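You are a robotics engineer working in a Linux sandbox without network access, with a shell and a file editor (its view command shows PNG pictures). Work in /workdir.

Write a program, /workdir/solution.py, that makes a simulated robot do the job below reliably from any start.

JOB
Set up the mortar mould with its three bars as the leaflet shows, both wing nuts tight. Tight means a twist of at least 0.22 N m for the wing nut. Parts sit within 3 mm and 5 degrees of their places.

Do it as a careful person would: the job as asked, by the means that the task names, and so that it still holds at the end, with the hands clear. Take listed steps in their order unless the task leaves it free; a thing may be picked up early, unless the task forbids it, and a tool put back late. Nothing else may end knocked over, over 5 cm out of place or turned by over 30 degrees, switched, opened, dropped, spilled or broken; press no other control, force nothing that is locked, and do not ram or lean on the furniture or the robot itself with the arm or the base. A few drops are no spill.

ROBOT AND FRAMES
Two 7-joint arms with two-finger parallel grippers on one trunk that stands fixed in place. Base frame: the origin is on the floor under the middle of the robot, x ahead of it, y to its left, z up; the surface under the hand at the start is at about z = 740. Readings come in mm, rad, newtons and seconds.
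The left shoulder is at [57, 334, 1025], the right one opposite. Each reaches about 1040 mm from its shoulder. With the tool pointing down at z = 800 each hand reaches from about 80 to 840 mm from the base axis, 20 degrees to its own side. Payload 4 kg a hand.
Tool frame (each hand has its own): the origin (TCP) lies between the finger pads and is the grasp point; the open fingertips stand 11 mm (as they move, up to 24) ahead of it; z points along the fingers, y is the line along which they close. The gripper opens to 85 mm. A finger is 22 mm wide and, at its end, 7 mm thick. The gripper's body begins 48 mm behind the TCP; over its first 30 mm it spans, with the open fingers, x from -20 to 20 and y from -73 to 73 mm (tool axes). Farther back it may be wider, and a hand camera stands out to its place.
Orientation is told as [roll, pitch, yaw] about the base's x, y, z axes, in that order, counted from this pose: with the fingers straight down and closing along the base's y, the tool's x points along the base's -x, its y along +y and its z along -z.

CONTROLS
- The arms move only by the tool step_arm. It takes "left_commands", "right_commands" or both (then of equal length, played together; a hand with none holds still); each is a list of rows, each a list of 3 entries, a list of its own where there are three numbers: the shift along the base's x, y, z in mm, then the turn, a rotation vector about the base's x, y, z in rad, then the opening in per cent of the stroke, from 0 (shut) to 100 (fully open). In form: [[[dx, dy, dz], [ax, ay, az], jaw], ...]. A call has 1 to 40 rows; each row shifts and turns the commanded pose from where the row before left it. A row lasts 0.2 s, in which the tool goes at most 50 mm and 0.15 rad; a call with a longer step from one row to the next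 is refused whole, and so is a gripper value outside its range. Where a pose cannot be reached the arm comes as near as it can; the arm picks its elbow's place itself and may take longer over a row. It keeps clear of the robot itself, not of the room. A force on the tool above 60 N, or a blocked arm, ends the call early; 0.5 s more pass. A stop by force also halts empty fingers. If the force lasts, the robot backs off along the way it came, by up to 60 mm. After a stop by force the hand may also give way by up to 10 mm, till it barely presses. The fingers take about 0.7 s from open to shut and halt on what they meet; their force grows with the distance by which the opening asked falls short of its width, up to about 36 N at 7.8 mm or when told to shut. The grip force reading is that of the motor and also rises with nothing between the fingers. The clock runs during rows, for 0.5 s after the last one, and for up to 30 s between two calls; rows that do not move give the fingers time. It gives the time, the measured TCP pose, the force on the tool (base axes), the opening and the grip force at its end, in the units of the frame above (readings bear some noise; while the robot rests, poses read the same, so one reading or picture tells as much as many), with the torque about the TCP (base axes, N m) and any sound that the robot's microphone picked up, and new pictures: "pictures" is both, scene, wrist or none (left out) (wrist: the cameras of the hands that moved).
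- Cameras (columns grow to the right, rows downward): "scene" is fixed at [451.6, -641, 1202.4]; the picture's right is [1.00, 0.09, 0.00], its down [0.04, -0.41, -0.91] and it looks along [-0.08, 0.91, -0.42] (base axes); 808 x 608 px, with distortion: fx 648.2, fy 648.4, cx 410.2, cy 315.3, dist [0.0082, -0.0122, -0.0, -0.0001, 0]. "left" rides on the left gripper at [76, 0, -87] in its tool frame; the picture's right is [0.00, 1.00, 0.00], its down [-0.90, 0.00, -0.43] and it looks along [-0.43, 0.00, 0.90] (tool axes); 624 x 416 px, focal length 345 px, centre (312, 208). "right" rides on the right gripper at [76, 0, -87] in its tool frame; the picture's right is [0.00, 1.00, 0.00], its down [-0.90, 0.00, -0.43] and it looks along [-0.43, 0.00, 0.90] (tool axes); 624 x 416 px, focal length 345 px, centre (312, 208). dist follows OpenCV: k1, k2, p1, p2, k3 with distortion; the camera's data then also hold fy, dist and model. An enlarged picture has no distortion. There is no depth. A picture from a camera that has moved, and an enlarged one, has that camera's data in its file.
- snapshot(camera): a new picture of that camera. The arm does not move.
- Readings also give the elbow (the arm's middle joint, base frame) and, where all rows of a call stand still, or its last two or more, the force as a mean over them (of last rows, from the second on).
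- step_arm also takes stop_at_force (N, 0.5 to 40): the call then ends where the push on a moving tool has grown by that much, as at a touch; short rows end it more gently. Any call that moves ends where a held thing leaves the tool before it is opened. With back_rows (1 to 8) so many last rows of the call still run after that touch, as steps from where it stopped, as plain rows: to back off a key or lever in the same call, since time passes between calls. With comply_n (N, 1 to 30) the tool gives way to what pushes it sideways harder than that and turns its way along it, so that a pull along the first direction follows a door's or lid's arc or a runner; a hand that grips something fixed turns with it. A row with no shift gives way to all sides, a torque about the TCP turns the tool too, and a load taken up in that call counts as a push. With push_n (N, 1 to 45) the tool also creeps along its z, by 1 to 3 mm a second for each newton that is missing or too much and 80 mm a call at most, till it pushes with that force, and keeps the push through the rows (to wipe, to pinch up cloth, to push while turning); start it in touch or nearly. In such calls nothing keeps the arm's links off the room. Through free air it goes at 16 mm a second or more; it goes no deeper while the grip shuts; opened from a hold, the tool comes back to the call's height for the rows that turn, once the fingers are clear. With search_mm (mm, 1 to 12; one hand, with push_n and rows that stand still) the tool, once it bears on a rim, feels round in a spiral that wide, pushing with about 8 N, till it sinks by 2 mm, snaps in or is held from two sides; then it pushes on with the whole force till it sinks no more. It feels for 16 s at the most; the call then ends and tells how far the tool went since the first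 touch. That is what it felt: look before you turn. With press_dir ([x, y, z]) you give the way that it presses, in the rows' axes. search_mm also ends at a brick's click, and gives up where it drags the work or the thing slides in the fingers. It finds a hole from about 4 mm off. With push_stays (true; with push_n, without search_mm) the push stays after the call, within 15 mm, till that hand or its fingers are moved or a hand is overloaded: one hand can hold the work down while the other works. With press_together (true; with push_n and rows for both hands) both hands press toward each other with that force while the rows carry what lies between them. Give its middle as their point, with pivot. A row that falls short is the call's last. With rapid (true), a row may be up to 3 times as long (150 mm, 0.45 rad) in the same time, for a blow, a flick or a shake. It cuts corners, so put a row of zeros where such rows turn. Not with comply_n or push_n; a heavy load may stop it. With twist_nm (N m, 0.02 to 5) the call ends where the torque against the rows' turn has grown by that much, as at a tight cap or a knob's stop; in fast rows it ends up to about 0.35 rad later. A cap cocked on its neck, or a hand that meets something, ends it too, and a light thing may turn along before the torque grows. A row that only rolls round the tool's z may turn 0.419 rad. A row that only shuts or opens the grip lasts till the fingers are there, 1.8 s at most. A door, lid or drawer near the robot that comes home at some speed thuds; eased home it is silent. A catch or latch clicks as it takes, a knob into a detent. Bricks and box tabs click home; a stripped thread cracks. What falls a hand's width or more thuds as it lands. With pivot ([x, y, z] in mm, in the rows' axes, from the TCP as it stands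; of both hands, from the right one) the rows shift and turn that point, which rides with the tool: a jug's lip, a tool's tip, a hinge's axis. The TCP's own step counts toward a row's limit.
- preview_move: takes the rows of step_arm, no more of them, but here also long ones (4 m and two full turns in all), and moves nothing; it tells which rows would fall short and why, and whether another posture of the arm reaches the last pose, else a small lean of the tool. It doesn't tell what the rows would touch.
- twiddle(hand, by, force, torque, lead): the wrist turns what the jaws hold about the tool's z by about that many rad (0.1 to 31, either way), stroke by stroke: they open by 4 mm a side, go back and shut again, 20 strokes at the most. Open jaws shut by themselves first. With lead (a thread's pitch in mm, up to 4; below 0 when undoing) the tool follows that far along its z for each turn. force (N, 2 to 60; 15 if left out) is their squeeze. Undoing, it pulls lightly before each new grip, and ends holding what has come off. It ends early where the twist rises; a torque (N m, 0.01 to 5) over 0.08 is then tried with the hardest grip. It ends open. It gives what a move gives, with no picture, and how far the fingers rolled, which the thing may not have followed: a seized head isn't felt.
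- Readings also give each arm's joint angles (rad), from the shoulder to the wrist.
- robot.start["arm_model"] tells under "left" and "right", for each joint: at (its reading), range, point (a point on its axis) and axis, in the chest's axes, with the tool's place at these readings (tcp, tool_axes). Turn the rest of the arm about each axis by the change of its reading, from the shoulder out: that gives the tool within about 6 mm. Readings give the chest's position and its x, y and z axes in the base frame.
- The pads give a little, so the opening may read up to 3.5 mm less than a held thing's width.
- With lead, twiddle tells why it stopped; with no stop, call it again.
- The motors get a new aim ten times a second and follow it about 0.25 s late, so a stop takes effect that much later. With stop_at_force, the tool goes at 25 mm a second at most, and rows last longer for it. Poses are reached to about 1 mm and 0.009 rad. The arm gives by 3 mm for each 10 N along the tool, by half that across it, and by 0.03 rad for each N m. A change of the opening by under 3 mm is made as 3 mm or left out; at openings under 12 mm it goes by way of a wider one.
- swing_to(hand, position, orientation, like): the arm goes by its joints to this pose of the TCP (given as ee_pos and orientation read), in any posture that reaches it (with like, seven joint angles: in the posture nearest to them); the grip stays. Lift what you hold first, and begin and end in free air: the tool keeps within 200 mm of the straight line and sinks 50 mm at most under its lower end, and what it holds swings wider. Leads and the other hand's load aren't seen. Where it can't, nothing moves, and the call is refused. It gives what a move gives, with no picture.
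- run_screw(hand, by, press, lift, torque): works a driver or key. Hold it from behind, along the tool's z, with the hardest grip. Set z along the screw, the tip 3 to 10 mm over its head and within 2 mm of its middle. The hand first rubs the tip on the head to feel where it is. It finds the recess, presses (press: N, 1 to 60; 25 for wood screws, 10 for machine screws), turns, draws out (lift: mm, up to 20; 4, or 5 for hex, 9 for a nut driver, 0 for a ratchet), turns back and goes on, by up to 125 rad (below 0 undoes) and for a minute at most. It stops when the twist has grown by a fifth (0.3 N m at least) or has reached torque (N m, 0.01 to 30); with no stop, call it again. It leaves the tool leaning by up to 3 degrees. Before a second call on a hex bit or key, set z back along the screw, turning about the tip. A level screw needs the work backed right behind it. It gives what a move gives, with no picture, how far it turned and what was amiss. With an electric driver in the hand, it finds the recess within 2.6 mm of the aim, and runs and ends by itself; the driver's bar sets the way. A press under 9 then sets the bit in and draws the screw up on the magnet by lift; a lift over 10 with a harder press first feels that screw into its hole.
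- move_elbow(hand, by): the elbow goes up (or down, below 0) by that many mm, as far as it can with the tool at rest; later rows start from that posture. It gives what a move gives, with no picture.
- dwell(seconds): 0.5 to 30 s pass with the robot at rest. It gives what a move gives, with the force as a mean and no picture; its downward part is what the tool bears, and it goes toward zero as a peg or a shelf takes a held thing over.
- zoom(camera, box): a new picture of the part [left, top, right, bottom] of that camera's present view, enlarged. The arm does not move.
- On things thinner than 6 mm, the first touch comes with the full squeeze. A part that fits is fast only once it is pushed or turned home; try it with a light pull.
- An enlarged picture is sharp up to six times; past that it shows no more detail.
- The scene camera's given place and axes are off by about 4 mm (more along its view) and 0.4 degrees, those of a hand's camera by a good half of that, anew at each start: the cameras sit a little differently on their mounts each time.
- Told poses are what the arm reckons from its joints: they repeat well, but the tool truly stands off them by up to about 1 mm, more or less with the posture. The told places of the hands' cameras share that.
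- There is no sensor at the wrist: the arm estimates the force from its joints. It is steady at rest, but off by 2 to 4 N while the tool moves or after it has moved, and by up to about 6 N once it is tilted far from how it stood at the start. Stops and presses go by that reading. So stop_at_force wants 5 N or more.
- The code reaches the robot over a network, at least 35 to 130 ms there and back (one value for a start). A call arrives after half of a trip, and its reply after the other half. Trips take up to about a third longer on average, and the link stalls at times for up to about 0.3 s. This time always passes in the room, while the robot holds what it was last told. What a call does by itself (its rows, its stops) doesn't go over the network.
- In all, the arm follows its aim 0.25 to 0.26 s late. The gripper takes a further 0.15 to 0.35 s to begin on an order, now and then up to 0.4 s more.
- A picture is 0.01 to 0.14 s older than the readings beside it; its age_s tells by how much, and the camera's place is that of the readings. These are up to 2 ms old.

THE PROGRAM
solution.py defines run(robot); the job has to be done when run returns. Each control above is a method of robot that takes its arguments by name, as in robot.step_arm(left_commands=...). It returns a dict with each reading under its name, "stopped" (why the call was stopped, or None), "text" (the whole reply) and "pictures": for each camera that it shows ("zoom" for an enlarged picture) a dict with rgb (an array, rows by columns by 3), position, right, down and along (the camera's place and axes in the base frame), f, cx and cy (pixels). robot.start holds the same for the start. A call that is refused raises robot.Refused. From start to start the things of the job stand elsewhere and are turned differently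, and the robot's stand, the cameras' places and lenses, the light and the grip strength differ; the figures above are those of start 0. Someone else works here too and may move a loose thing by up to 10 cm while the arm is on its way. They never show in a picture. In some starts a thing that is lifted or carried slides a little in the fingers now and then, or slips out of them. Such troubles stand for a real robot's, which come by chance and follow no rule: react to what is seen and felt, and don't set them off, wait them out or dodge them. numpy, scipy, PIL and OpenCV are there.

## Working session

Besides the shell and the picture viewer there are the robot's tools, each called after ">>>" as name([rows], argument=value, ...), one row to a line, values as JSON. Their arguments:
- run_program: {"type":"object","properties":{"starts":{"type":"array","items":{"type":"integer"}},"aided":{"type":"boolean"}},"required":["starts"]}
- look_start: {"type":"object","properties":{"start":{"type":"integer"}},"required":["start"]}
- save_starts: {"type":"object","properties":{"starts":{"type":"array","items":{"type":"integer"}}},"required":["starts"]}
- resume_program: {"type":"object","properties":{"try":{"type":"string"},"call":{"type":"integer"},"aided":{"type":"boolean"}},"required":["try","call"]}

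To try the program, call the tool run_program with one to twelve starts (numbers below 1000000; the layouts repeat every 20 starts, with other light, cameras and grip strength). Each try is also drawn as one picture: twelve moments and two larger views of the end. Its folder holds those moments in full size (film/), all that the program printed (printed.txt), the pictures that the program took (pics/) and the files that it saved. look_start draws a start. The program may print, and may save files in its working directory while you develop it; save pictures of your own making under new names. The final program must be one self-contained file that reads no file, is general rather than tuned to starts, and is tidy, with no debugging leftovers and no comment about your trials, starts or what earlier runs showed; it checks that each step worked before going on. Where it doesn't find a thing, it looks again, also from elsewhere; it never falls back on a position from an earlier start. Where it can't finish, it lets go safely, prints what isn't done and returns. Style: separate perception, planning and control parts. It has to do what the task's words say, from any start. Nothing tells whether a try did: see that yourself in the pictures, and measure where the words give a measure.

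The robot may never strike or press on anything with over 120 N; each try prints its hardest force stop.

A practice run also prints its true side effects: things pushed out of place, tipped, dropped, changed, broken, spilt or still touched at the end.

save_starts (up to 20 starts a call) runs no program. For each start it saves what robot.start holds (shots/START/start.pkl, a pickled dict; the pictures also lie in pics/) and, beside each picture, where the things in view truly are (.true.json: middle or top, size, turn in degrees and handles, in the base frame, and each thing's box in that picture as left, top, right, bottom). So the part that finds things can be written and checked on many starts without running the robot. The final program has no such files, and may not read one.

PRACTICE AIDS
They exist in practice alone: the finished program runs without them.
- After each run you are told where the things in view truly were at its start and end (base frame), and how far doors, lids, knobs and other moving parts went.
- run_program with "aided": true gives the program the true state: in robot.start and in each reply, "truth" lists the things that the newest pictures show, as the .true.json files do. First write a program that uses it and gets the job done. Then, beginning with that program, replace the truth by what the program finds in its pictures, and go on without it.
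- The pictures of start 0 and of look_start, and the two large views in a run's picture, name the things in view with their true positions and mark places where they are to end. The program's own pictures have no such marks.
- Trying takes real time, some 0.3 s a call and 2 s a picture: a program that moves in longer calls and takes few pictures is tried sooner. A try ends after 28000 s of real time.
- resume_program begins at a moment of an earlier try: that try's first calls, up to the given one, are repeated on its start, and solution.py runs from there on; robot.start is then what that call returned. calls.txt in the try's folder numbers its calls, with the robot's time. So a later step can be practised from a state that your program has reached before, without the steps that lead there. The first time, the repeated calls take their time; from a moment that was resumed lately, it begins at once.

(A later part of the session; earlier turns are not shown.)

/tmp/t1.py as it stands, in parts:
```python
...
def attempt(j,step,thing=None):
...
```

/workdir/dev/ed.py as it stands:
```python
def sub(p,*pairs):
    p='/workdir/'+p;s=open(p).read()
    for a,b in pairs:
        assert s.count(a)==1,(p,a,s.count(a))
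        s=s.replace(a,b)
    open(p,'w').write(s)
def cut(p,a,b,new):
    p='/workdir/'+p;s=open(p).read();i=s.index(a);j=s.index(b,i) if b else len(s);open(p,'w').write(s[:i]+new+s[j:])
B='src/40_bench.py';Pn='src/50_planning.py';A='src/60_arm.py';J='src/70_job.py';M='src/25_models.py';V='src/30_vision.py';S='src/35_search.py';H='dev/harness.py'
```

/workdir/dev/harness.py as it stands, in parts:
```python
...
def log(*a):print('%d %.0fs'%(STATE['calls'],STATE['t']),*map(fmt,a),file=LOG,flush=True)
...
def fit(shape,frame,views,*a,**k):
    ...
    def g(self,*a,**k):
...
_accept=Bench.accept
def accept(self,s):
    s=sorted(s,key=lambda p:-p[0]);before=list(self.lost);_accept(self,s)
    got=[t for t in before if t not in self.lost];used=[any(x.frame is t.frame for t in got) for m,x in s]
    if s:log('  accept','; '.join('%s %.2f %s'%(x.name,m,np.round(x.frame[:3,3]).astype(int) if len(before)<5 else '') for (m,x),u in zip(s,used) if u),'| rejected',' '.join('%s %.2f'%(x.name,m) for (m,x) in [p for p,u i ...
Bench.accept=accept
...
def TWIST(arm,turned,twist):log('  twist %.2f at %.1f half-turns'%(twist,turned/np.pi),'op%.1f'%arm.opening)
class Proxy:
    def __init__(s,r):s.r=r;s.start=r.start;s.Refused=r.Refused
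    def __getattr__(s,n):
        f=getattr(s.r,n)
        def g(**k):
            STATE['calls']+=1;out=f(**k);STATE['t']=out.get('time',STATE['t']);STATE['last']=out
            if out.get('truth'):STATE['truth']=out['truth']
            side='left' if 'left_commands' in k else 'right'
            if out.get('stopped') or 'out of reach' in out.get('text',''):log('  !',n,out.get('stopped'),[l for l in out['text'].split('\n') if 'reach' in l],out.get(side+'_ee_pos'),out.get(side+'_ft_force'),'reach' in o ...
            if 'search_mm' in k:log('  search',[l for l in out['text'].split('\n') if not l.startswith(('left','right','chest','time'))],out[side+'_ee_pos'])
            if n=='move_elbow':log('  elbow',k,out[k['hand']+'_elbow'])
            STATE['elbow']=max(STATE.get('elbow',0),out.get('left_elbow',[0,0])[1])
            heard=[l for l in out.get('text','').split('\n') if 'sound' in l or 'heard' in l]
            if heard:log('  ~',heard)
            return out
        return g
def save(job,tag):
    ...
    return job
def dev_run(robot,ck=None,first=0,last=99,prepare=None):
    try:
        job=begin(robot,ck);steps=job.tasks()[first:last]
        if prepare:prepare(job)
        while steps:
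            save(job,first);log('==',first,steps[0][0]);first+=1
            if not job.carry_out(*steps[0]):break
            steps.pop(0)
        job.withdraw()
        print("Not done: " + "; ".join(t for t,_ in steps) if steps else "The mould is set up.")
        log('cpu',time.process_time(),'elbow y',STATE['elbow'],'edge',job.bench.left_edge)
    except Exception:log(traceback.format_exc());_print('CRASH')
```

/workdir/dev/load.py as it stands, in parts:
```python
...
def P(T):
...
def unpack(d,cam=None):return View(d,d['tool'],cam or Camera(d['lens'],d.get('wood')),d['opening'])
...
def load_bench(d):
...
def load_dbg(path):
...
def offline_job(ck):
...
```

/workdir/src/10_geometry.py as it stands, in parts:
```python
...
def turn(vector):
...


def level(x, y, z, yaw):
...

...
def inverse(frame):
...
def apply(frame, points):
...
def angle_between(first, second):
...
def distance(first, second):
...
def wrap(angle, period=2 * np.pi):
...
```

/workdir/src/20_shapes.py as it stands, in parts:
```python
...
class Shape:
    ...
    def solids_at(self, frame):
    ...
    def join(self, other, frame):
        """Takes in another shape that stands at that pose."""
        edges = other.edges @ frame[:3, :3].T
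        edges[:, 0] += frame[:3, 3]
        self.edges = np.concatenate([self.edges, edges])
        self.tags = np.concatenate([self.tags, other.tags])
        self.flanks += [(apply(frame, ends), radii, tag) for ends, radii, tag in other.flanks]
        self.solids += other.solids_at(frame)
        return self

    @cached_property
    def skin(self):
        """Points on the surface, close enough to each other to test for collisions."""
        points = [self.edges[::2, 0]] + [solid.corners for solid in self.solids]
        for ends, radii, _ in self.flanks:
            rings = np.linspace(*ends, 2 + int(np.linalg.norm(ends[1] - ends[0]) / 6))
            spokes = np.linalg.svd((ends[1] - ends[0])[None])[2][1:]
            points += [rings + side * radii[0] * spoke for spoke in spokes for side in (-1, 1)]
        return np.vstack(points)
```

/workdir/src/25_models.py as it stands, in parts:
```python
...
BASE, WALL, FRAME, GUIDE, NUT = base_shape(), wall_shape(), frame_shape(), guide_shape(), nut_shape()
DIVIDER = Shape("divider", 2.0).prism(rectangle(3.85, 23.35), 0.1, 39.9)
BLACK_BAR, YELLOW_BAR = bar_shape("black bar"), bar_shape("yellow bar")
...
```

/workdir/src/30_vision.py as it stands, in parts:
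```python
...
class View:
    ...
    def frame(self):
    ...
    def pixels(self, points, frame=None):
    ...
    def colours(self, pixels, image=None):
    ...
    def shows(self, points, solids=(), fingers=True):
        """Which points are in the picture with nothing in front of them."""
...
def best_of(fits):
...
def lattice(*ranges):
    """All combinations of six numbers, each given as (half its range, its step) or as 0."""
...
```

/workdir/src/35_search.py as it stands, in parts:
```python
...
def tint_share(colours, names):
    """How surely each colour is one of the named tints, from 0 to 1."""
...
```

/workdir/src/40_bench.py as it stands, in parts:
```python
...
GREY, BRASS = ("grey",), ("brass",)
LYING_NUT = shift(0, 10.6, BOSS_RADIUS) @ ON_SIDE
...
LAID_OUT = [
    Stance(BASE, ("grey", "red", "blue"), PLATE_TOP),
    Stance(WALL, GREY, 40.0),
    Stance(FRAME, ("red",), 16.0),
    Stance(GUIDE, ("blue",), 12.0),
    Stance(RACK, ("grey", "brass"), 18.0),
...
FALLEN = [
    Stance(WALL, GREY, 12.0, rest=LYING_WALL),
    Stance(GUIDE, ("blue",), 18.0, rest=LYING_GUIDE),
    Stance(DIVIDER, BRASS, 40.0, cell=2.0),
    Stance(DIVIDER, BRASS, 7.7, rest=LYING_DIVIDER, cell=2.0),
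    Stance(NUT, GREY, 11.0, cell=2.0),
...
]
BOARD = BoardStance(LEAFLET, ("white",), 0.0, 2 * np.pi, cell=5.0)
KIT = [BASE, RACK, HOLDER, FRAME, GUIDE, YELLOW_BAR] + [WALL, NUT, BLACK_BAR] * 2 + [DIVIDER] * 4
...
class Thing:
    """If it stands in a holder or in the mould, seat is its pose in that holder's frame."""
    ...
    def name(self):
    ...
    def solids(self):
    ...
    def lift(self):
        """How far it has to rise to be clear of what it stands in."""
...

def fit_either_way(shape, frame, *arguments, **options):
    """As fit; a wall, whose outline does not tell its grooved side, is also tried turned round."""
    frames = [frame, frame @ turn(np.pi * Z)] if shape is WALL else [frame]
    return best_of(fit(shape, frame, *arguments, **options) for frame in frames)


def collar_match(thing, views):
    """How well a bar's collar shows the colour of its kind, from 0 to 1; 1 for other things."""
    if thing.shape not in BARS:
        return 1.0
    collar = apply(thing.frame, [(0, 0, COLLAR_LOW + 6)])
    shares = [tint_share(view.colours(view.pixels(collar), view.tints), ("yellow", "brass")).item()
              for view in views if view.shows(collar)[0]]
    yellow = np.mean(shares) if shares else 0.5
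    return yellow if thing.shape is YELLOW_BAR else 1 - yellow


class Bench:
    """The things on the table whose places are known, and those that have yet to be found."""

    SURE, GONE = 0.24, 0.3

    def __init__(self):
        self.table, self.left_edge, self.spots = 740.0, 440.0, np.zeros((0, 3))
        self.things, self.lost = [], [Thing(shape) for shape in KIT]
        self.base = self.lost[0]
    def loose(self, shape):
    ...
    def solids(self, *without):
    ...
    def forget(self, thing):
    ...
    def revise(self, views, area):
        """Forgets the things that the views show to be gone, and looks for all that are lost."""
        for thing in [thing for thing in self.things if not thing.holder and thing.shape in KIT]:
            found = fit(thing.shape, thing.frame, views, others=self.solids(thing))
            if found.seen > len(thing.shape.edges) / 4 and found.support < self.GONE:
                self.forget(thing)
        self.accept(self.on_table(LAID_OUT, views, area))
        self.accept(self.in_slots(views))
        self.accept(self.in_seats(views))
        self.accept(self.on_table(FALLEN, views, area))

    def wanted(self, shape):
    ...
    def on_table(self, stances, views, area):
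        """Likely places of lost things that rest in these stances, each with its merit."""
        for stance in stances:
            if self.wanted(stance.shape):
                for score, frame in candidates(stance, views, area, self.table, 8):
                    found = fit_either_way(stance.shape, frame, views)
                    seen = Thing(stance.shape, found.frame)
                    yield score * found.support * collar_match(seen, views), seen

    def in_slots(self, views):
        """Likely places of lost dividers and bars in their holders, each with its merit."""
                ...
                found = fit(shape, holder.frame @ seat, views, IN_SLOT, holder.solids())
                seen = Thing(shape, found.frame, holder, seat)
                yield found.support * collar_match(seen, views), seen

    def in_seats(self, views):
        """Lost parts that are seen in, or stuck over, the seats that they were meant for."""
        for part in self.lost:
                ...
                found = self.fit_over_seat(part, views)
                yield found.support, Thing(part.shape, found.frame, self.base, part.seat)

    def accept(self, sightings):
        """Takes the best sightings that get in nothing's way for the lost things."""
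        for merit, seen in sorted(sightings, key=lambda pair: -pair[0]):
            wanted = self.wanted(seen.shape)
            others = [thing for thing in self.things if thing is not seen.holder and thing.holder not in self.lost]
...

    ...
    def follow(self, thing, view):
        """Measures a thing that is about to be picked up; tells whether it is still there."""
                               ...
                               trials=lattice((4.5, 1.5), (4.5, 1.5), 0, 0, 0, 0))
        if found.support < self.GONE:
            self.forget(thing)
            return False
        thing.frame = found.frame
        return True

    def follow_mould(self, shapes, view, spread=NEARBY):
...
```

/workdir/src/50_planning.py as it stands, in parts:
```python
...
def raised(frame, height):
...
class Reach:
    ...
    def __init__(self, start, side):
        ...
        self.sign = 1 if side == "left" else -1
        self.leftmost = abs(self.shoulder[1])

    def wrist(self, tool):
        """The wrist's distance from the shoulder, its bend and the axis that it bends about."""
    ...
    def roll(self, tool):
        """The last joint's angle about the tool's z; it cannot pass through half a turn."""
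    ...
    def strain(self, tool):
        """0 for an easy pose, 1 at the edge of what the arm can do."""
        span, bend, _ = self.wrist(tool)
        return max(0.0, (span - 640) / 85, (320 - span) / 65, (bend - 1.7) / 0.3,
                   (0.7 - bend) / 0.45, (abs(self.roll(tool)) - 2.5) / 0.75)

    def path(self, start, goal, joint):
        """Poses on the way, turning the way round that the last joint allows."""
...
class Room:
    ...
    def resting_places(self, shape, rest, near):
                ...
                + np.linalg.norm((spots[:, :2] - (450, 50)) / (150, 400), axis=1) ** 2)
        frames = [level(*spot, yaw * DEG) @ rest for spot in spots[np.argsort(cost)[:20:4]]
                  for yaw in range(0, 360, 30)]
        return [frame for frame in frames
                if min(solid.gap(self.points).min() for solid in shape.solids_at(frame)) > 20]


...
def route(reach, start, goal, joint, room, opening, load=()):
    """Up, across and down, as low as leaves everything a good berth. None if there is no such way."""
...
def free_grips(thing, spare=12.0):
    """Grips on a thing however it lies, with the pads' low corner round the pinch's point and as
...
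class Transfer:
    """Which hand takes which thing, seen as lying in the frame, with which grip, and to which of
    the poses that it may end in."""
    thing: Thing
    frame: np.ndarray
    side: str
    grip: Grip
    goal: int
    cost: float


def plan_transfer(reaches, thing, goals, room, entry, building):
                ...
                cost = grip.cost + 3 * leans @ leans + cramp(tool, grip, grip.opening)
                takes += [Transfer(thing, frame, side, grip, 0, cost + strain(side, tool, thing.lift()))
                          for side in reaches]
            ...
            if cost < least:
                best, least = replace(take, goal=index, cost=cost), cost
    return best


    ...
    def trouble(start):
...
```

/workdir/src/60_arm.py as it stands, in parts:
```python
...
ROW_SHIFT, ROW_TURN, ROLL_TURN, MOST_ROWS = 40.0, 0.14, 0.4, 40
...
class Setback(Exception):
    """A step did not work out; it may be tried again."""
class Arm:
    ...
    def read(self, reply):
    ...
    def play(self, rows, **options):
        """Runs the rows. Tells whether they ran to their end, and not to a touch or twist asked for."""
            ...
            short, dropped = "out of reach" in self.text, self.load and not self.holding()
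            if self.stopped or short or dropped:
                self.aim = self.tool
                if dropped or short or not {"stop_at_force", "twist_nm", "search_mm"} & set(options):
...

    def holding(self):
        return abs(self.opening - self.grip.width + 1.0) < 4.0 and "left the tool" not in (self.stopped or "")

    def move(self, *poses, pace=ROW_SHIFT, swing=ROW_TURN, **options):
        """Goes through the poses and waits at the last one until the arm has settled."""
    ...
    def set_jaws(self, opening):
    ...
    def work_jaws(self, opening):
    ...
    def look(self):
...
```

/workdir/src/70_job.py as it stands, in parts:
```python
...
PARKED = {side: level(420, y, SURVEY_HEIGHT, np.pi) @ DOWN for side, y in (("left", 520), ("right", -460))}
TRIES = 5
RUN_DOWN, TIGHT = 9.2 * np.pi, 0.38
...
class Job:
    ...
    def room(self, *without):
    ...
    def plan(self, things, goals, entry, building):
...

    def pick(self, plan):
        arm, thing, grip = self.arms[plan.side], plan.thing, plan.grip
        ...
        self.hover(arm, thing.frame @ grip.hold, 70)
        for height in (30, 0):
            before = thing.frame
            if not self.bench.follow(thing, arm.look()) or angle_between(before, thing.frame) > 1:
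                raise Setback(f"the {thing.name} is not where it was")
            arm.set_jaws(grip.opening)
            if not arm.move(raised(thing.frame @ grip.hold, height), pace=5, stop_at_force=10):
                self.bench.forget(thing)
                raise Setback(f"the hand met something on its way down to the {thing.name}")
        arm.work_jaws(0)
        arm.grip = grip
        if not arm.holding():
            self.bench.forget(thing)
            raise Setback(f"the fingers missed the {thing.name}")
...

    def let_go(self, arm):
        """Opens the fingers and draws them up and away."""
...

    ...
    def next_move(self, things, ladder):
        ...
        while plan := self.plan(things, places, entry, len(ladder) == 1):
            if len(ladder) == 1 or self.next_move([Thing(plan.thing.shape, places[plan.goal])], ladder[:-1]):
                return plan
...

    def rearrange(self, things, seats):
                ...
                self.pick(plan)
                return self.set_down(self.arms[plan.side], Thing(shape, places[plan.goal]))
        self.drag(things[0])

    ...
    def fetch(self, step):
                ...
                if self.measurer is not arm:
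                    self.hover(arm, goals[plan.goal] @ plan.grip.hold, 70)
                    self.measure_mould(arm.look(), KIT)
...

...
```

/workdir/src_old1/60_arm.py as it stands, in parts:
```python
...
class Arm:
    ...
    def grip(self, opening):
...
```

>>> run_program(starts=[0])

```text
start 0: the program ran to its end; ended at 0 s after 5 calls; force stops 0; side effects: none; picture: runs/026_start0/film.png
truly, at the start (base frame, mm): mould base middle [516.0, 250.0, 788.0], turned -84.0 degrees; grooved wall middle [373.0, 548.0, 760.0], turned -71.0 degrees; grooved wall middle [444.0, 570.0, 760.0], turned -94.0 degrees; brass divider middle [323.0, 109.0, 766.0], turned -89.0 degrees; brass divider middle [324.0, 65.0, 766.0], turned -89.0 degrees; brass divider middle [324.0, 21.0, 766.0], turned -89.0 degrees; brass divider middle [325.0, -23.0, 766.0], turned -89.0 degrees; red hopper frame middle [610.0, 574.0, 748.0], turned -88.0 degrees; blue bar guide middle [419.0, 248.0, 746.0], turned -90.0 degrees; black collared bar middle [595.0, -29.0, 788.0], turned -97.0 degrees; yellow collared bar middle [588.0, -83.0, 788.0], turned -97.0 degrees; black collared bar middle [602.0, 26.0, 788.0], turned -97.0 degrees; wing nut middle [391.0, 83.0, 748.0], turned 108.0 degrees; wing nut middle [370.0, -115.0, 748.0], turned -126.0 degrees; bar holder middle [595.0, -29.0, 756.0], turned -97.0 degrees; leaflet middle [825.0, 236.0, 873.0], turned -81.0 degrees
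truly, at the end (base frame, mm): mould base middle [516.0, 250.0, 788.0], turned -84.0 degrees; grooved wall middle [373.0, 548.0, 760.0], turned -71.0 degrees; grooved wall middle [444.0, 570.0, 760.0], turned -94.0 degrees; brass divider middle [323.0, 109.0, 766.0], turned -89.0 degrees; brass divider middle [324.0, 65.0, 766.0], turned -89.0 degrees; brass divider middle [324.0, 21.0, 766.0], turned -89.0 degrees; brass divider middle [325.0, -23.0, 766.0], turned -89.0 degrees; red hopper frame middle [610.0, 574.0, 748.0], turned -88.0 degrees; blue bar guide middle [419.0, 248.0, 746.0], turned -90.0 degrees; black collared bar middle [595.0, -29.0, 788.0], turned -97.0 degrees; yellow collared bar middle [588.0, -83.0, 788.0], turned -97.0 degrees; black collared bar middle [602.0, 26.0, 788.0], turned -97.0 degrees; wing nut middle [391.0, 83.0, 748.0], turned 108.0 degrees; wing nut middle [370.0, -115.0, 748.0], turned -126.0 degrees; bar holder middle [595.0, -29.0, 756.0], turned -97.0 degrees; leaflet middle [825.0, 236.0, 873.0], turned -81.0 degrees
1 0.12 {'stopped': None, 'text': 'every row is in reach', 'every row is in reach': ''} ['stopped', 'text', 'every row is in reach', 'pictures']
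3 0.36 {'stopped': None, 'text': 'right hand would fall short: row 2, 3 (row 2: joint 4 at its end (1 is at the shoulder); short by 389.0 mm and 0.0 rad; another posture of the arm reaches the last pose)'} ['stopped', 'text', 'right hand would fall short', 'pictures']
1 0.24 {'stopped': None, 'text': 'right hand would fall short: row 1 (row 1: joint 4 at its end (1 is at the shoulder); short by 169.0 mm and 0.0 rad; no clear posture reaches the last pose from here)'} ['stopped', 'text', 'right hand would fall short', 'pictures']
5 0.11 {'stopped': None, 'text': 'every row is in reach', 'every row is in reach': ''} ['stopped', 'text', 'every row is in reach', 'pictures']
5 0.33 {'stopped': None, 'text': 'right hand would fall short: row 2, 3, 4, 5 (row 2: joint 6, 7 at its end (1 is at the shoulder); short by 1.0 mm and 0.803 rad; another posture of the arm reaches the last pose)'} ['stopped', 'text', 'right hand would fall short', 'pictures']
```

```bash
cd /workdir && nproc && free -g | head -2 && cat > /tmp/c1.py <<'E'
exec(open('/workdir/dev/load.py').read())
COL={WALL:GREY,NUT:GREY,DIVIDER:BRASS,FRAME:('red',),GUIDE:('blue',),BLACK_BAR:GREY,YELLOW_BAR:('yellow','brass')}
def core(shape):
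    S=shape.solids[1:2] if shape in BARS else shape.solids
    return np.vstack([0.45*s.corners[::max(1,len(s.corners)//8)]+0.55*s.corners.mean(0) for s in S])
def cm(t,views,others):
    pts=apply(t.frame,core(t.shape));out=[];raw=[]
    for v in views:
        k=v.shows(pts,others)
        if k.any():
            c=v.colours(v.pixels(pts[k]),v.tints)[:,0];out.append(tint_share(c,COL[t.shape]));raw.append(c)
    if not out:return None,None
    return np.concatenate(out).mean(),np.median(np.vstack(raw),0)
import glob
for f in sorted(glob.glob('/workdir/runs/02[345]*/revise1.pkl')):
    d=pickle.load(open(f,'rb'));V=[unpack(v) for v in d['views']]
    ck=glob.glob(os.path.dirname(f)+'/ck_1.pkl')
    if not ck:continue
    b=load_bench(pickle.load(open(ck[0],'rb'))['bench'])
    o=[]
    for t in b.things:
        if t.shape in COL and t.holder is not b.base:
            m,r=cm(t,V,b.solids(t));o.append('%s %.2f'%(t.name[:3]+t.name[-1],m))
    print(f.split('/')[-2],' '.join(o))
E
python3 /tmp/c1.py
```

```text
2
               total        used        free      shared  buff/cache   available
Mem:               3           0           3           0           0           3Traceback (most recent call last):
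  File "/tmp/c1.py", line 23, in <module>
    m,r=cm(t,V,b.solids(t));o.append('%s %.2f'%(t.name[:3]+t.name[-1],m))
        ~~^^^^^^^^^^^^^^^^^
  File "/tmp/c1.py", line 13, in cm
    return np.concatenate(out).mean(),np.median(np.vstack(raw),0)
           ~~~~~~~~~~~~~~^^^^^
ValueError: zero-dimensional arrays cannot be concatenated
```

```bash
cd /workdir && sed -i 's/v.tints)\[:,0\]/v.tints)/' /tmp/c1.py && python3 /tmp/c1.py; df -h /workdir | tail -1; du -sh runs
```

```text
024_start10 hope 1.00 bare 0.97 wall 0.78 wint 1.00 wint 0.94 divr 0.64 divr 0.94 blar 0.77 divr 0.92 divr 0.87 yelr 0.96 blar 0.85
024_start11 hope 1.00 bare 0.94 wall 0.51 wint 0.96 wint 0.95 divr 0.95 divr 0.91 divr 0.98 divr 0.91 yelr 0.92 blar 0.91 blar 0.84
024_start4 hope 1.00 bare 0.99 wall 0.78 wint 0.87 wint 0.76 divr 0.70 divr 0.90 divr 0.77 yelr 0.96 blar 0.82 divr 0.66 blar 0.84
024_start7 bare 0.99 hope 1.00 wall 0.78 wint 0.94 wint 0.94 divr 0.69 divr 0.80 divr 0.74 divr 0.85 blar 0.86 yelr 0.95 blar 0.77
024_start8 bare 1.00 hope 1.00 wall 0.61 wint 0.95 wint 0.92 divr 0.87 divr 0.82 divr 0.70 yelr 0.91 divr 0.80 blar 0.74 blar 0.84
024_start9 bare 0.96 hope 0.97 wint 0.96 wint 0.92 wall 0.44 divr 0.82 divr 0.96 divr 0.66 divr 0.96 yelr 0.92 blar 0.79 blar 0.72
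025_start0 hope 1.00 bare 0.91 wall 0.62 wint 0.98 wint 0.94 divr 0.72 divr 0.64 divr 0.60 yelr 0.89 blar 0.80 blar 0.82 divr 0.49
025_start1 hope 1.00 bare 0.98 wall 0.74 wint 0.98 wint 0.95 divr 0.81 divr 0.94 divr 0.84 blar 0.86 blar 0.81 divr 0.59 yelr 0.88
025_start10 hope 1.00 bare 0.97 wall 0.77 wint 0.99 wint 0.95 divr 0.88 divr 0.97 divr 0.63 divr 0.91 blar 0.79 yelr 0.93 blar 0.87
025_start7 bare 0.97 hope 1.00 wall 0.77 wint 0.94 wint 0.95 divr 0.82 divr 0.64 divr 0.74 divr 0.81 yelr 0.95 blar 0.85 blar 0.77
025_start8 bare 0.98 hope 1.00 wall 0.62 wint 0.96 wint 0.94 divr 0.84 divr 0.73 divr 0.70 divr 0.76 yelr 0.90 blar 0.78 blar 0.88
025_start9 bare 0.97 wint 0.97 hope 0.97 wint 0.93 wall 0.44 divr 0.75 divr 0.79 divr 0.98 divr 0.96 yelr 0.92 blar 0.81 blar 0.71
/dev/vda        252G  4.0G   78G   5% /
2.6G	runs
```

```bash
cd /workdir && cat >> /tmp/c1.py <<'E'
import matplotlib
E
cat > /tmp/c2.py <<'E'
exec(open('/tmp/c1.py').read().split('import glob')[0])
import glob
R={}
for f in sorted(glob.glob('/workdir/runs/02[345]*/revise1.pkl')):
    d=pickle.load(open(f,'rb'));V=[unpack(v) for v in d['views']]
    ck=glob.glob(os.path.dirname(f)+'/ck_1.pkl')
    if not ck:continue
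    b=load_bench(pickle.load(open(ck[0],'rb'))['bench'])
    for t in b.things:
        if t.holder is not b.base and t.shape is not LEAFLET:
            pts=apply(t.frame,core(t.shape))
            for v in V:
                k=v.shows(pts,b.solids(t))
                if k.any():R.setdefault(t.name,[]).append(v.colours(v.pixels(pts[k]),v.tints))
    for v in V:
        k=v.shows(b.spots,b.solids())
        if k.any():R.setdefault('wood',[]).append(v.colours(v.pixels(b.spots[k]),v.tints))
im=np.full((900,1500,3),255,np.uint8)
cols={'wood':(0,160,0),'wall':(255,0,0),'divider':(0,160,255),'wing nut':(255,0,255),'black bar':(0,0,0),'mould base':(128,128,128),'yellow bar':(0,0,255)}
for n,c in cols.items():
    a=np.vstack(R[n]);a=a[np.random.permutation(len(a))[:1500]]
    print(n,len(a),np.percentile(a,[5,25,50,75,95],axis=0).T.round(2).tolist())
    for p in a:
        cv2.circle(im,(int(350+p[0]*800),int(300-p[1]*450)),2,c,-1)
        cv2.circle(im,(int(1250+p[2]*250),int(300-p[1]*450)),2,c,-1)
cv2.imwrite('/tmp/a.png',im)
E
python3 /tmp/c2.py
```

```text
wood 1500 [[-0.02, -0.01, -0.0, 0.01, 0.02], [-0.04, -0.02, -0.01, 0.01, 0.05], [-0.21, -0.05, 0.04, 0.13, 0.24]]
wall 433 [[-0.16, -0.14, -0.12, -0.03, 0.01], [-0.01, 0.07, 0.22, 0.26, 0.28], [-0.98, -0.7, -0.48, -0.15, 0.37]]
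divider 785 [[-0.1, 0.07, 0.09, 0.12, 0.17], [-0.77, -0.58, -0.47, -0.37, -0.14], [-1.66, -1.4, -1.06, -0.26, 0.35]]
wing nut 1500 [[-0.16, -0.15, -0.13, -0.12, -0.06], [0.13, 0.23, 0.26, 0.27, 0.29], [-0.58, -0.36, -0.23, -0.03, 0.36]]
black bar 716 [[-0.15, -0.13, -0.1, -0.06, -0.02], [0.1, 0.17, 0.22, 0.27, 0.3], [-1.59, -1.33, -1.18, -1.04, -0.85]]
mould base 1500 [[-0.18, -0.16, -0.14, -0.11, -0.04], [0.12, 0.21, 0.24, 0.27, 0.3], [-1.29, -0.83, -0.57, -0.29, 0.06]]
yellow bar 318 [[-0.07, 0.06, 0.07, 0.1, 0.12], [-1.76, -1.49, -1.17, -0.88, 0.1], [-0.73, -0.58, -0.42, -0.24, -0.04]]
```

```bash
cd /workdir && cat > /tmp/c3.py <<'E'
exec(open('/workdir/dev/load.py').read())
for f in ['025_start8/dbg/%03d'%n for n in(96,97,102,103,108,109,110,111,112,113)]+['025_start1/dbg/%03d'%n for n in (99,100,101,102,115,116)]:
    d=load_dbg('/workdir/runs/'+f+'.pkl');v=d['view'];F=d['result'];F=F@turn(-np.arctan2(F[2,0],F[2,1])*Z)
    r=[fit(NUT,F@turn(a*DEG*Z),[v],NEARBY,reaches=(6,4,2),trials=lattice((4.5,1.5),(4.5,1.5),0,0,0,0)) for a in range(-28,29,4)]
    b=best_of(r);g=fit(NUT,b.frame,[v],np.array([2,2,1.5,.1,.1,.1]),reaches=(3,2,2))
    print(f,np.array([x.support for x in r]),'%.2f roll %.1f pitch %.1f z %.1f'%(g.support,np.arctan2(g.frame[2,0],g.frame[2,1])/DEG,np.arcsin(g.frame[2,2])/DEG,g.frame[2,3]))
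E
python3 /tmp/c3.py
```

```text
025_start8/dbg/096 [0.54 0.57 0.56 0.56 0.6  0.63 0.7  0.7  0.65 0.57 0.53 0.53 0.51 0.49 0.47] 0.70 roll -3.2 pitch -1.3 z 746.8
025_start8/dbg/097 [0.55 0.58 0.55 0.56 0.53 0.56 0.68 0.69 0.67 0.57 0.54 0.54 0.54 0.55 0.5 ] 0.70 roll -0.5 pitch -0.3 z 747.2
025_start8/dbg/102 [0.48 0.47 0.49 0.54 0.55 0.6  0.7  0.73 0.65 0.54 0.49 0.5  0.49 0.48 0.46] 0.74 roll 1.2 pitch -0.2 z 746.9
025_start8/dbg/103 [0.46 0.49 0.49 0.49 0.49 0.51 0.6  0.65 0.6  0.49 0.48 0.5  0.47 0.47 0.47] 0.69 roll 0.2 pitch -2.4 z 747.3
025_start8/dbg/108 [0.48 0.46 0.44 0.43 0.43 0.47 0.49 0.47 0.51 0.5  0.54 0.65 0.69 0.64 0.58] 0.71 roll 20.4 pitch 0.0 z 746.8
025_start8/dbg/109 [0.52 0.54 0.52 0.53 0.55 0.56 0.56 0.57 0.53 0.55 0.59 0.73 0.72 0.65 0.55] 0.75 roll 17.0 pitch 0.4 z 747.7
025_start8/dbg/110 [0.63 0.71 0.74 0.66 0.59 0.56 0.55 0.51 0.49 0.48 0.47 0.47 0.48 0.45 0.5 ] 0.77 roll -20.3 pitch 1.0 z 747.5
025_start8/dbg/111 [0.6  0.73 0.77 0.69 0.57 0.56 0.55 0.55 0.55 0.54 0.54 0.52 0.55 0.53 0.54] 0.80 roll -20.8 pitch 0.6 z 747.7
025_start8/dbg/112 [0.63 0.66 0.73 0.63 0.53 0.55 0.52 0.51 0.45 0.41 0.39 0.38 0.35 0.4  0.47] 0.74 roll -20.3 pitch 0.1 z 747.0
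025_start8/dbg/113 [0.6  0.68 0.71 0.69 0.57 0.58 0.57 0.52 0.54 0.53 0.51 0.51 0.5  0.49 0.51] 0.74 roll -20.3 pitch 1.1 z 747.7
025_start1/dbg/099 [0.48 0.5  0.55 0.55 0.58 0.6  0.68 0.7  0.7  0.6  0.58 0.52 0.5  0.53 0.51] 0.72 roll 2.7 pitch -0.5 z 746.7
025_start1/dbg/100 [0.55 0.55 0.57 0.58 0.56 0.56 0.69 0.75 0.71 0.58 0.56 0.57 0.56 0.55 0.56] 0.75 roll 0.1 pitch 0.5 z 747.6
025_start1/dbg/101 [0.62 0.66 0.72 0.67 0.52 0.55 0.58 0.51 0.46 0.44 0.44 0.45 0.44 0.48 0.51] 0.74 roll -19.8 pitch 1.0 z 747.6
025_start1/dbg/102 [0.65 0.68 0.74 0.76 0.62 0.59 0.59 0.6  0.59 0.59 0.59 0.59 0.57 0.57 0.58] 0.77 roll -17.4 pitch 0.6 z 748.2
025_start1/dbg/115 [0.58 0.64 0.66 0.72 0.75 0.79 0.79 0.78 0.78 0.76 0.75 0.74 0.69 0.65 0.58] 0.82 roll -7.8 pitch 1.2 z 747.7
025_start1/dbg/116 [0.59 0.61 0.65 0.68 0.71 0.76 0.77 0.78 0.78 0.75 0.76 0.7  0.68 0.64 0.59] 0.79 roll 3.4 pitch 1.4 z 746.7
```

```bash
cd /workdir && rm -rf src_old1 && cp -r src src_old3 && cat > /tmp/e.py <<'E'
exec(open('/workdir/dev/ed.py').read())
cut(B,'def fit_either_way','class Bench:','''def fit_either_way(shape, frame, *arguments, **options):
    """As fit, but also tries the poses that look much the same from above: a wall turned round
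    and a lying nut rolled."""
    angles = [np.pi] if shape is WALL else []
    if shape is NUT and abs(frame[2, 2]) < 0.3:
        angles = np.arange(-20, 21, 10) * DEG - wrap(np.arctan2(frame[2, 0], frame[2, 1]), np.pi)
    found, *others = (fit(shape, frame @ turn(angle * Z), *arguments, **options) for angle in (0, *angles))
    return best_of([found] + [other for other in others if other.support > found.support + 0.03])


def colour_match(thing, views, others):
    """How well the views show a part's colour where it is thought to be, from 0 to 1."""
    if thing.shape not in COLOURS:
        return 1.0
    points = apply(thing.frame, thing.shape.core)
    colours = np.vstack([view.colours(view.pixels(points), view.tints)[view.shows(points, others)]
                         for view in views])
    return min(1.0, 2 * tint_share(colours, COLOURS[thing.shape]).mean()) if len(colours) else 0.5


''')
sub(B,('''BOARD = Board''','''COLOURS = {WALL: GREY, NUT: GREY, BLACK_BAR: GREY, YELLOW_BAR: ("yellow", "brass"), DIVIDER: BRASS,
           FRAME: ("red",), GUIDE: ("blue",)}
BOARD = Board'''),
('''        self.accept(self.on_table(LAID_OUT, views, area))
        self.accept(self.in_slots(views))
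        self.accept(self.in_seats(views))
        self.accept(self.on_table(FALLEN, views, area))
''','''        if any(thing.frame is None for thing in self.lost):
            self.accept(self.on_table(LAID_OUT, views, area), views)
        self.accept([*self.on_table(LAID_OUT + FALLEN, views, area), *self.in_slots(views),
                     *self.in_seats(views)], views)
'''),
('''                    seen = Thing(stance.shape, found.frame)
                    yield score * found.support * collar_match(seen, views), seen
''','''                    yield score * found.support, Thing(stance.shape, found.frame)
'''),
('''                seen = Thing(shape, found.frame, holder, seat)
                yield found.support * collar_match(seen, views), seen
''','''                yield 0.6 * found.support, Thing(shape, found.frame, holder, seat)
'''),
('yield found.support, Thing(part.shape','yield 0.6 * found.support, Thing(part.shape'),
('''    def accept(self, sightings):''','''    def accept(self, sightings, views):'''),
('''        for merit, seen in sorted(sightings, key=lambda pair: -pair[0]):
''','''        solids = self.solids()
        sightings = [(merit * colour_match(seen, views, solids), seen) for merit, seen in sightings]
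        for merit, seen in sorted(sightings, key=lambda pair: -pair[0]):
'''),
('''        if found.support < self.GONE:
            self.forget(thing)
            return False
        thing.frame = found.frame
        return True
''','''        if found.support * colour_match(Thing(thing.shape, found.frame), [view], self.solids(thing)) < self.GONE:
            self.forget(thing)
            return False
        thing.frame = found.frame
        return True
'''))
sub('src/20_shapes.py',('''    @cached_property
    def skin''','''    @cached_property
    def core(self):
        """Points well inside the thickest solids, which show the thing's colour from every side."""
        girths = [np.ptp(solid.corners, axis=0).min() for solid in self.solids]
        return np.vstack([0.45 * solid.corners[::1 + len(solid.corners) // 10] + 0.55 * solid.corners.mean(axis=0)
                          for solid, girth in zip(self.solids, girths) if girth > 0.49 * max(girths)])

    @cached_property
    def skin'''))
sub(Pn,('''        self.leftmost = abs(self.shoulder[1])
''','''        self.leftmost = abs(self.shoulder[1])
        self.troubles = []
'''),
('''        """0 for an easy pose, 1 at the edge of what the arm can do."""
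        span, bend, _ = self.wrist(tool)
        return max(0.0, (span - 640) / 85, (320 - span) / 65, (bend - 1.7) / 0.3,
                   (0.7 - bend) / 0.45, (abs(self.roll(tool)) - 2.5) / 0.75)
''','''        """0 for an easy pose, 1 at the edge of what the arm can do; more where it has had trouble."""
        span, bend, _ = self.wrist(tool)
        across = max(-self.sign * (tool[1, 3] - back * tool[1, 2]) for back in (0, self.HAND))
        troubles = sum(distance(tool, other) < 80 and angle_between(tool, other) < 0.3 for other in self.troubles)
        return 0.4 * troubles + max(0.0, (span - 640) / 85, (320 - span) / 65, (bend - 1.7) / 0.3, (0.7 - bend) / 0.45,
                                    (abs(self.roll(tool)) - 2.5) / 0.75, (across - 250) / 150)
'''),
('''    the poses that it may end in."""
    thing: Thing
    frame: np.ndarray
    side: str
    grip: Grip
    goal: int
    cost: float
''','''    the poses that it may end in: the goal's index, the pose itself and the height of entry."""
    thing: Thing
    frame: np.ndarray
    side: str
    grip: Grip
    cost: float
    goal: int = None
    end: np.ndarray = None
    entry: float = None
'''),
('Transfer(thing, frame, side, grip, 0, cost +','Transfer(thing, frame, side, grip, cost +'),
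('replace(take, goal=index, cost=cost)','replace(take, cost=cost, goal=index, end=goal, entry=entry)'),
('''        frames = [level(*spot, yaw * DEG) @ rest for spot in spots[np.argsort(cost)[:20:4]]
                  for yaw in range(0, 360, 30)]
''','''        frames = []
        for _ in range(6):
            spot = spots[np.argmin(cost)]
            cost += 2 * np.exp(-np.sum((spots - spot) ** 2, axis=1) / 70 ** 2)
            frames += [level(*spot, yaw * DEG) @ rest for yaw in range(0, 360, 30)]
'''))
sub(A,('''            if self.stopped or short or dropped:
''','''            if short:
                self.reach.troubles.append(self.tool)
            if self.stopped or short or dropped:
'''),
('''    def holding(self):''','''    def can_follow(self, poses):
        """Whether the arm could go through the poses from where it is; nothing moves."""
        rows = self.rows(poses[::-1 - len(poses) // MOST_ROWS][::-1], np.inf, np.pi)
        with suppress(self.robot.Refused):
            return "fall short" not in self.robot.preview_move(**{f"{self.side}_commands": rows})["text"]
        return True

    def holding(self):'''))
sub(J,('TRIES = 5','TRIES = 10'),
('''    def pick(self, plan):''','''    def rehearse(self, arm, plan):
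        """Makes sure, before anything is gripped, that the arm can go the whole way."""
        start, end = plan.frame @ plan.grip.hold, plan.end @ plan.grip.hold
        way = [raised(start, plan.thing.lift()), raised(end, plan.entry)]
        across = route(arm.reach, *way, arm.joints[6], self.room(plan.thing), plan.grip.width,
                       plan.thing.shape.solids_at(inverse(plan.grip.hold)))
        if across is None or not arm.can_follow([start, way[0], *across, end]):
            arm.reach.troubles += [start, end]
            raise Setback(f"the {arm.side} arm cannot go that way with the {plan.thing.name}")

    def pick(self, plan):'''),
('''        for height in (30, 0):
            before = thing.frame
            if not self.bench.follow(thing, arm.look()) or angle_between(before, thing.frame) > 1:
''','''        self.rehearse(arm, plan)
        for height in (30, 0):
            if not self.bench.follow(thing, arm.look()) or angle_between(plan.frame, thing.frame) > 0.15:
'''),
('''                self.bench.forget(thing)
                raise Setback(f"the hand met something on its way down to the {thing.name}")
''','''                self.give_up_grip(arm, thing, f"the hand met something on its way down to the {thing.name}")
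'''),
('''            self.bench.forget(thing)
            raise Setback(f"the fingers missed the {thing.name}")
''','''            self.give_up_grip(arm, thing, f"the fingers missed the {thing.name}")
'''),
('''    def let_go(self, arm):''','''    def give_up_grip(self, arm, thing, reason):
        """The thing is to be looked for anew, and another grip to be preferred."""
        arm.reach.troubles.append(arm.tool)
        self.bench.forget(thing)
        raise Setback(reason)

    def let_go(self, arm):'''),
('''            arm.set_jaws(grip.opening)
            if not arm.move(raised(thing''','''            arm.grip = grip
            arm.set_jaws(grip.opening)
            if not arm.move(raised(thing'''),
('''        arm.work_jaws(0)
        arm.grip = grip
''','''        arm.work_jaws(0)
'''),
('Thing(shape, places[plan.goal]))','Thing(shape, plan.end))'),
('Thing(plan.thing.shape, places[plan.goal])','Thing(plan.thing.shape, plan.end)'),
('goals[plan.goal] @ plan.grip.hold','plan.end @ plan.grip.hold'))
sub(H,('''def accept(self,s):
    s=sorted(s,key=lambda p:-p[0]);before=list(self.lost);_accept(self,s)
''','''def accept(self,s,views):
    s=list(s);before=list(self.lost);so=self.solids();s2=[(m*colour_match(x,views,so),x) for m,x in s];_accept(self,s,views);s=sorted(s2,key=lambda p:-p[0])
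'''),
("np.round(x.frame[:3,3]).astype(int) if","P(x.frame) if"),
('''class Proxy:''','''DROP={'first':0,'again':0,'rng':None,'done':0}
_go=Job.go
def go(self,arm,goal):
    rng=DROP['rng']
    if arm.load and rng and DROP['done']<2 and rng.random()<(DROP['again'] if DROP['done'] else DROP['first']):
        DROP['done']+=1
        poses=route(arm.reach,arm.aim,goal,arm.joints[6],self.room(arm.load),arm.opening,arm.load.shape.solids_at(inverse(arm.hold)))
        rows=arm.rows(poses+[goal]*3);k=int(rng.integers(0,len(rows)-2)) if rng.random()>DROP.get('late',0) else int(rng.integers(max(0,len(rows)-14),len(rows)-3))
        arm.set_jaws(arm.grip.width+14);rows=rows[:k]+[[m,s,arm.jaw] for m,s,_ in rows[k:k+3]]
        log('DROP',arm.load,'at row',k)
        arm.play(rows);raise Setback('injected drop went unnoticed')
    _go(self,arm,goal)
Job.go=go
class Proxy:'''),
("            if n=='move_elbow':log('  elbow',k,out[k['hand']+'_elbow'])\n","            if n=='preview_move' and 'short' in out['text']:log('  preview',out['text'])\n"),
("            save(job,first);log(","            DROP['done']=0;save(job,first);log("),
('''def dev_run(''','''def with_drops(robot,salt,first=.7,again=.2,late=0):
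    DROP.update(first=first,again=again,late=late,rng=np.random.default_rng([salt,int(robot.start['pictures']['left']['rgb'].sum())]))
def dev_run('''))
E
python3 /tmp/e.py && cat /tmp/t1.py | head -40 && python3 - <<'E'
exec(open('/workdir/dev/load.py').read())
for s in (WALL,NUT,BLACK_BAR,FRAME,DIVIDER,GUIDE):print(s.name,len(s.core),s.core.min(0),s.core.max(0))
for r in (0,5,10,15,20):
    t=Thing(NUT,level(450,0,740,0)@LYING_NUT@turn(r*DEG*Z))
    print(r,[(g.width,round(np.degrees(np.arccos(-(t.frame@g.hold)[2,2])))) for g in free_grips(t)][::2])
E
```

```text
exec(open('/workdir/dev/load.py').read())
def attempt(j,step,thing=None):
    b=j.bench;goals=[raised(b.base.frame@x,step.entry-step.depth) for x in step.seats]
    for k in range(4):
        t=time.time();parts=[thing] if thing else b.loose(step.shape);p=j.plan(parts,goals,step.depth+20,True)
        if p:print(' build',p.side,'%.2f'%p.cost,P(p.frame@p.grip.hold),'%.1fs'%(time.time()-t));return
        ladder=[(goals,step.depth+20)]
        for rest in RESTS[step.shape]:
            places=j.room().resting_places(step.shape,rest,parts[0].middle());ladder.append((places,20))
            if p:=j.next_move(parts,ladder):break
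        if p:print(' move',len(ladder)-1,p.side,'%.2f'%p.cost,p.grip.width,P(p.frame@p.grip.hold),P(places[p.goal]@p.grip.hold),'%.1fs'%(time.time()-t));b.put(p.thing,places[p.goal]);continue
        d=plan_drag(j.reaches,parts[0],j.room(parts[0]));print(' drag',d and (d[0],P(d[1]),d[2]),'%.1fs'%(time.time()-t))
        if not d:return
        b.put(parts[0],pose(d[2])@parts[0].frame)
import warnings;warnings.simplefilter('ignore')
print('nut');attempt(offline_job('runs/024_start10/ck_9.pkl'),STEPS[9])
print('divider');attempt(offline_job('runs/024_start9/ck_5.pkl'),STEPS[5])
print('wall');attempt(offline_job('runs/022_start0/ck_1.pkl'),STEPS[1])
print('guide');j=offline_job('runs/022_start1/ck_7.pkl');g=j.bench.loose(GUIDE)[0];g.frame=level(473,77,740,-92*DEG);attempt(j,STEPS[7])
print('guide side');j=offline_job('runs/022_start1/ck_7.pkl');g=j.bench.loose(GUIDE)[0];g.frame=g.frame@LYING_GUIDE;attempt(j,STEPS[7])
print('frame side');j=offline_job('runs/022_start1/ck_6.pkl');g=j.bench.loose(FRAME)[0];g.frame=g.frame@shift(0,8,28)@ON_SIDE;attempt(j,STEPS[6])
print('bar');j=offline_job('runs/024_start11/ck_12.pkl');g=j.bench.loose(YELLOW_BAR)[0];j.bench.put(g,level(500,-10,740,1)@LYING_BAR);attempt(j,STEPS[11])
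wall 8 [-42.3   -0.94  11.  ] [30.49  4.46 29.  ]
wing nut 8 [-3.65 -3.65  3.17] [3.65 3.65 8.03]
black bar 8 [-3.65 -3.65 63.17] [ 3.65  3.65 70.83]
hopper frame 12 [-107.7   -12.6     4.21] [107.7   12.6    4.21]
divider 8 [ -1.73 -10.51  11.04] [ 1.73 10.51 28.95]
bar guide 8 [-54.9   -4.05   3.11] [54.9   4.05  8.19]
0 [(39.6, 0), (39.6, 15), (39.6, 30), (39.6, 40), (39.6, 45), (39.6, 50), (39.6, 58), (39.6, 15), (39.6, 30), (39.6, 40), (39.6, 45), (39.6, 50), (39.6, 58), (18.0, 0), (18.0, 15), (18.0, 30), (18.0, 40), (18.0, 45), (18.0, 50), (18.0, 58), (18.0, 15), (18.0, 30), (18.0, 40), (18.0, 45), (18.0, 50), (18.0, 58)]<stdin>:5: RuntimeWarning: invalid value encountered in arccos
Traceback (most recent call last):
  File "<stdin>", line 5, in <module>
ValueError: cannot convert float NaN to integer
```

```bash
cd /workdir && sed -i 's/girth > 0.49 \* max/girth > 0.6 * max/' src/20_shapes.py && python3 - <<'E'
exec(open('/workdir/dev/load.py').read())
for r in (0,5,10,15,20):
    t=Thing(NUT,level(450,0,740,0)@LYING_NUT@turn(r*DEG*Z))
    print(r,[(g.width,round(np.degrees(np.arccos(min(1,-(t.frame@g.hold)[2,2]))))) for g in free_grips(t)][::4])
E
cat >> /tmp/t1.py <<'E'
print('rolled nut');j=offline_job('runs/025_start8/ck_8.pkl');g=j.bench.loose(NUT)[0];j.bench.put(g,level(420,100,740,1)@LYING_NUT@turn(20*DEG*Z));attempt(j,STEPS[8],g)
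print('nut 8');attempt(offline_job('runs/025_start8/ck_8.pkl'),STEPS[8])
print('nut 1');attempt(offline_job('runs/025_start1/ck_9.pkl'),STEPS[9])
E
python3 /tmp/t1.py
```

```text
0 [(39.6, 0), (39.6, 30), (39.6, 45), (39.6, 58), (39.6, 30), (39.6, 45), (39.6, 58), (18.0, 15), (18.0, 40), (18.0, 50), (18.0, 15), (18.0, 40), (18.0, 50)]
5 [(39.6, 5), (39.6, 30), (39.6, 45), (39.6, 58), (39.6, 30), (39.6, 45), (39.6, 58), (18.0, 15), (18.0, 40), (18.0, 50), (18.0, 15), (18.0, 40), (18.0, 50)]
10 [(39.6, 10), (39.6, 31), (39.6, 46), (39.6, 31), (39.6, 46), (18.0, 15), (18.0, 40), (18.0, 50), (18.0, 15), (18.0, 40), (18.0, 50)]
15 [(39.6, 15), (18.0, 15), (18.0, 40), (18.0, 50), (18.0, 15), (18.0, 40), (18.0, 50)]
20 [(18.0, 0), (18.0, 30), (18.0, 45), (18.0, 58), (18.0, 30), (18.0, 45), (18.0, 58)]
nut
 move 2 left 2.40 39.6 [662.3 153.3 764.1 | -180.0 0.0 -22.2] [427.7 -25.6 764.1 | -180.0 0.0 -150.0] 4.3s
 move 1 left 2.01 39.6 [433.6 -22.1 765.9 | 180.0 40.0 30.0] [375.1 -141.3 766.3 | -180.0 -50.0 -150.0] 0.4s
 build left 0.00 [360.0 -150.0 767.4 | 180.0 0.0 -60.0] 0.0s
divider
 move 2 left 2.34 46.7 [380.0 -0.9 763.3 | 180.0 0.0 -98.4] [605.2 123.0 763.1 | -180.0 -0.0 -150.0] 1.1s
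 move 1 left 2.74 46.7 [584.1 110.8 764.5 | 180.0 -45.0 30.0] [350.7 360.0 778.2 | 180.0 45.0 0.0] 0.3s
 build left 1.04 [330.0 356.6 793.0 | 180.0 10.0 -90.0] 0.0s
wall
 move 2 left 2.44 40.0 [476.5 557.8 765.6 | 180.0 40.0 -95.2] [459.9 -12.8 842.8 | 180.0 -50.0 -120.0] 1.0s
 build right 2.52 [431.2 -19.1 861.9 | 180.0 60.0 150.0] 0.1s
guide
 drag ('left', '[473.0 77.0 776.2 | 180.0 0.0 180.0]', array([-61.28,  51.42,   0.  ])) 1.8s
 build right 0.01 [411.7 128.4 767.4 | 180.0 0.0 88.0] 0.3s
guide side
 move 2 left 1.96 12.0 [387.0 105.1 767.5 | 180.0 -40.0 -104.5] [440.9 345.8 869.5 | 180.0 50.0 120.0] 2.6s
 build right 2.44 [429.5 318.2 874.5 | -180.0 60.0 -150.0] 0.1s
frame side
 move 2 left 1.83 16.0 [607.5 388.7 808.4 | 180.0 -45.0 75.1] [429.8 365.0 869.4 | 180.0 45.0 120.0] 2.9s
 build right 2.51 [433.7 320.6 871.7 | -180.0 60.0 -150.0] 0.1s
bar
 build left 2.10 [515.6 14.3 768.1 | 180.0 30.0 57.3] 0.1s
rolled nut
 move 2 left 2.28 18.0 [416.4 97.3 767.7 | -180.0 30.0 -122.7] [511.5 2.7 768.0 | -180.0 10.0 -150.0] 1.7s
 move 1 right 2.01 39.6 [517.9 -13.6 765.9 | -180.0 40.0 -60.0] [372.5 240.0 766.3 | 180.0 -50.0 -0.0] 0.3s
 build right 1.44 [390.0 240.0 767.4 | 180.0 0.0 -90.0] 0.0s
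nut 8
 move 1 right 1.92 39.6 [521.9 -151.5 766.0 | -180.0 40.0 -81.2] [518.7 -15.1 766.3 | 180.0 -50.0 120.0] 0.4s
 build right 1.23 [510.0 0.0 767.4 | 180.0 0.0 30.0] 0.0s
nut 1
 move 1 left 2.57 39.6 [454.1 -329.8 764.4 | 180.0 -50.0 -7.5] [322.0 136.1 769.3 | -180.0 40.0 -120.0] 0.4s
 build left 1.21 [330.0 150.0 767.4 | 180.0 0.0 -30.0] 0.0s
```

```bash
cd /workdir && cat > solution.py <<'E'
exec(open('/workdir/dev/harness.py').read())
def run(robot):
    with_drops(robot,1,.8,.15);dev_run(robot)
E
```

```text
(no output)
```

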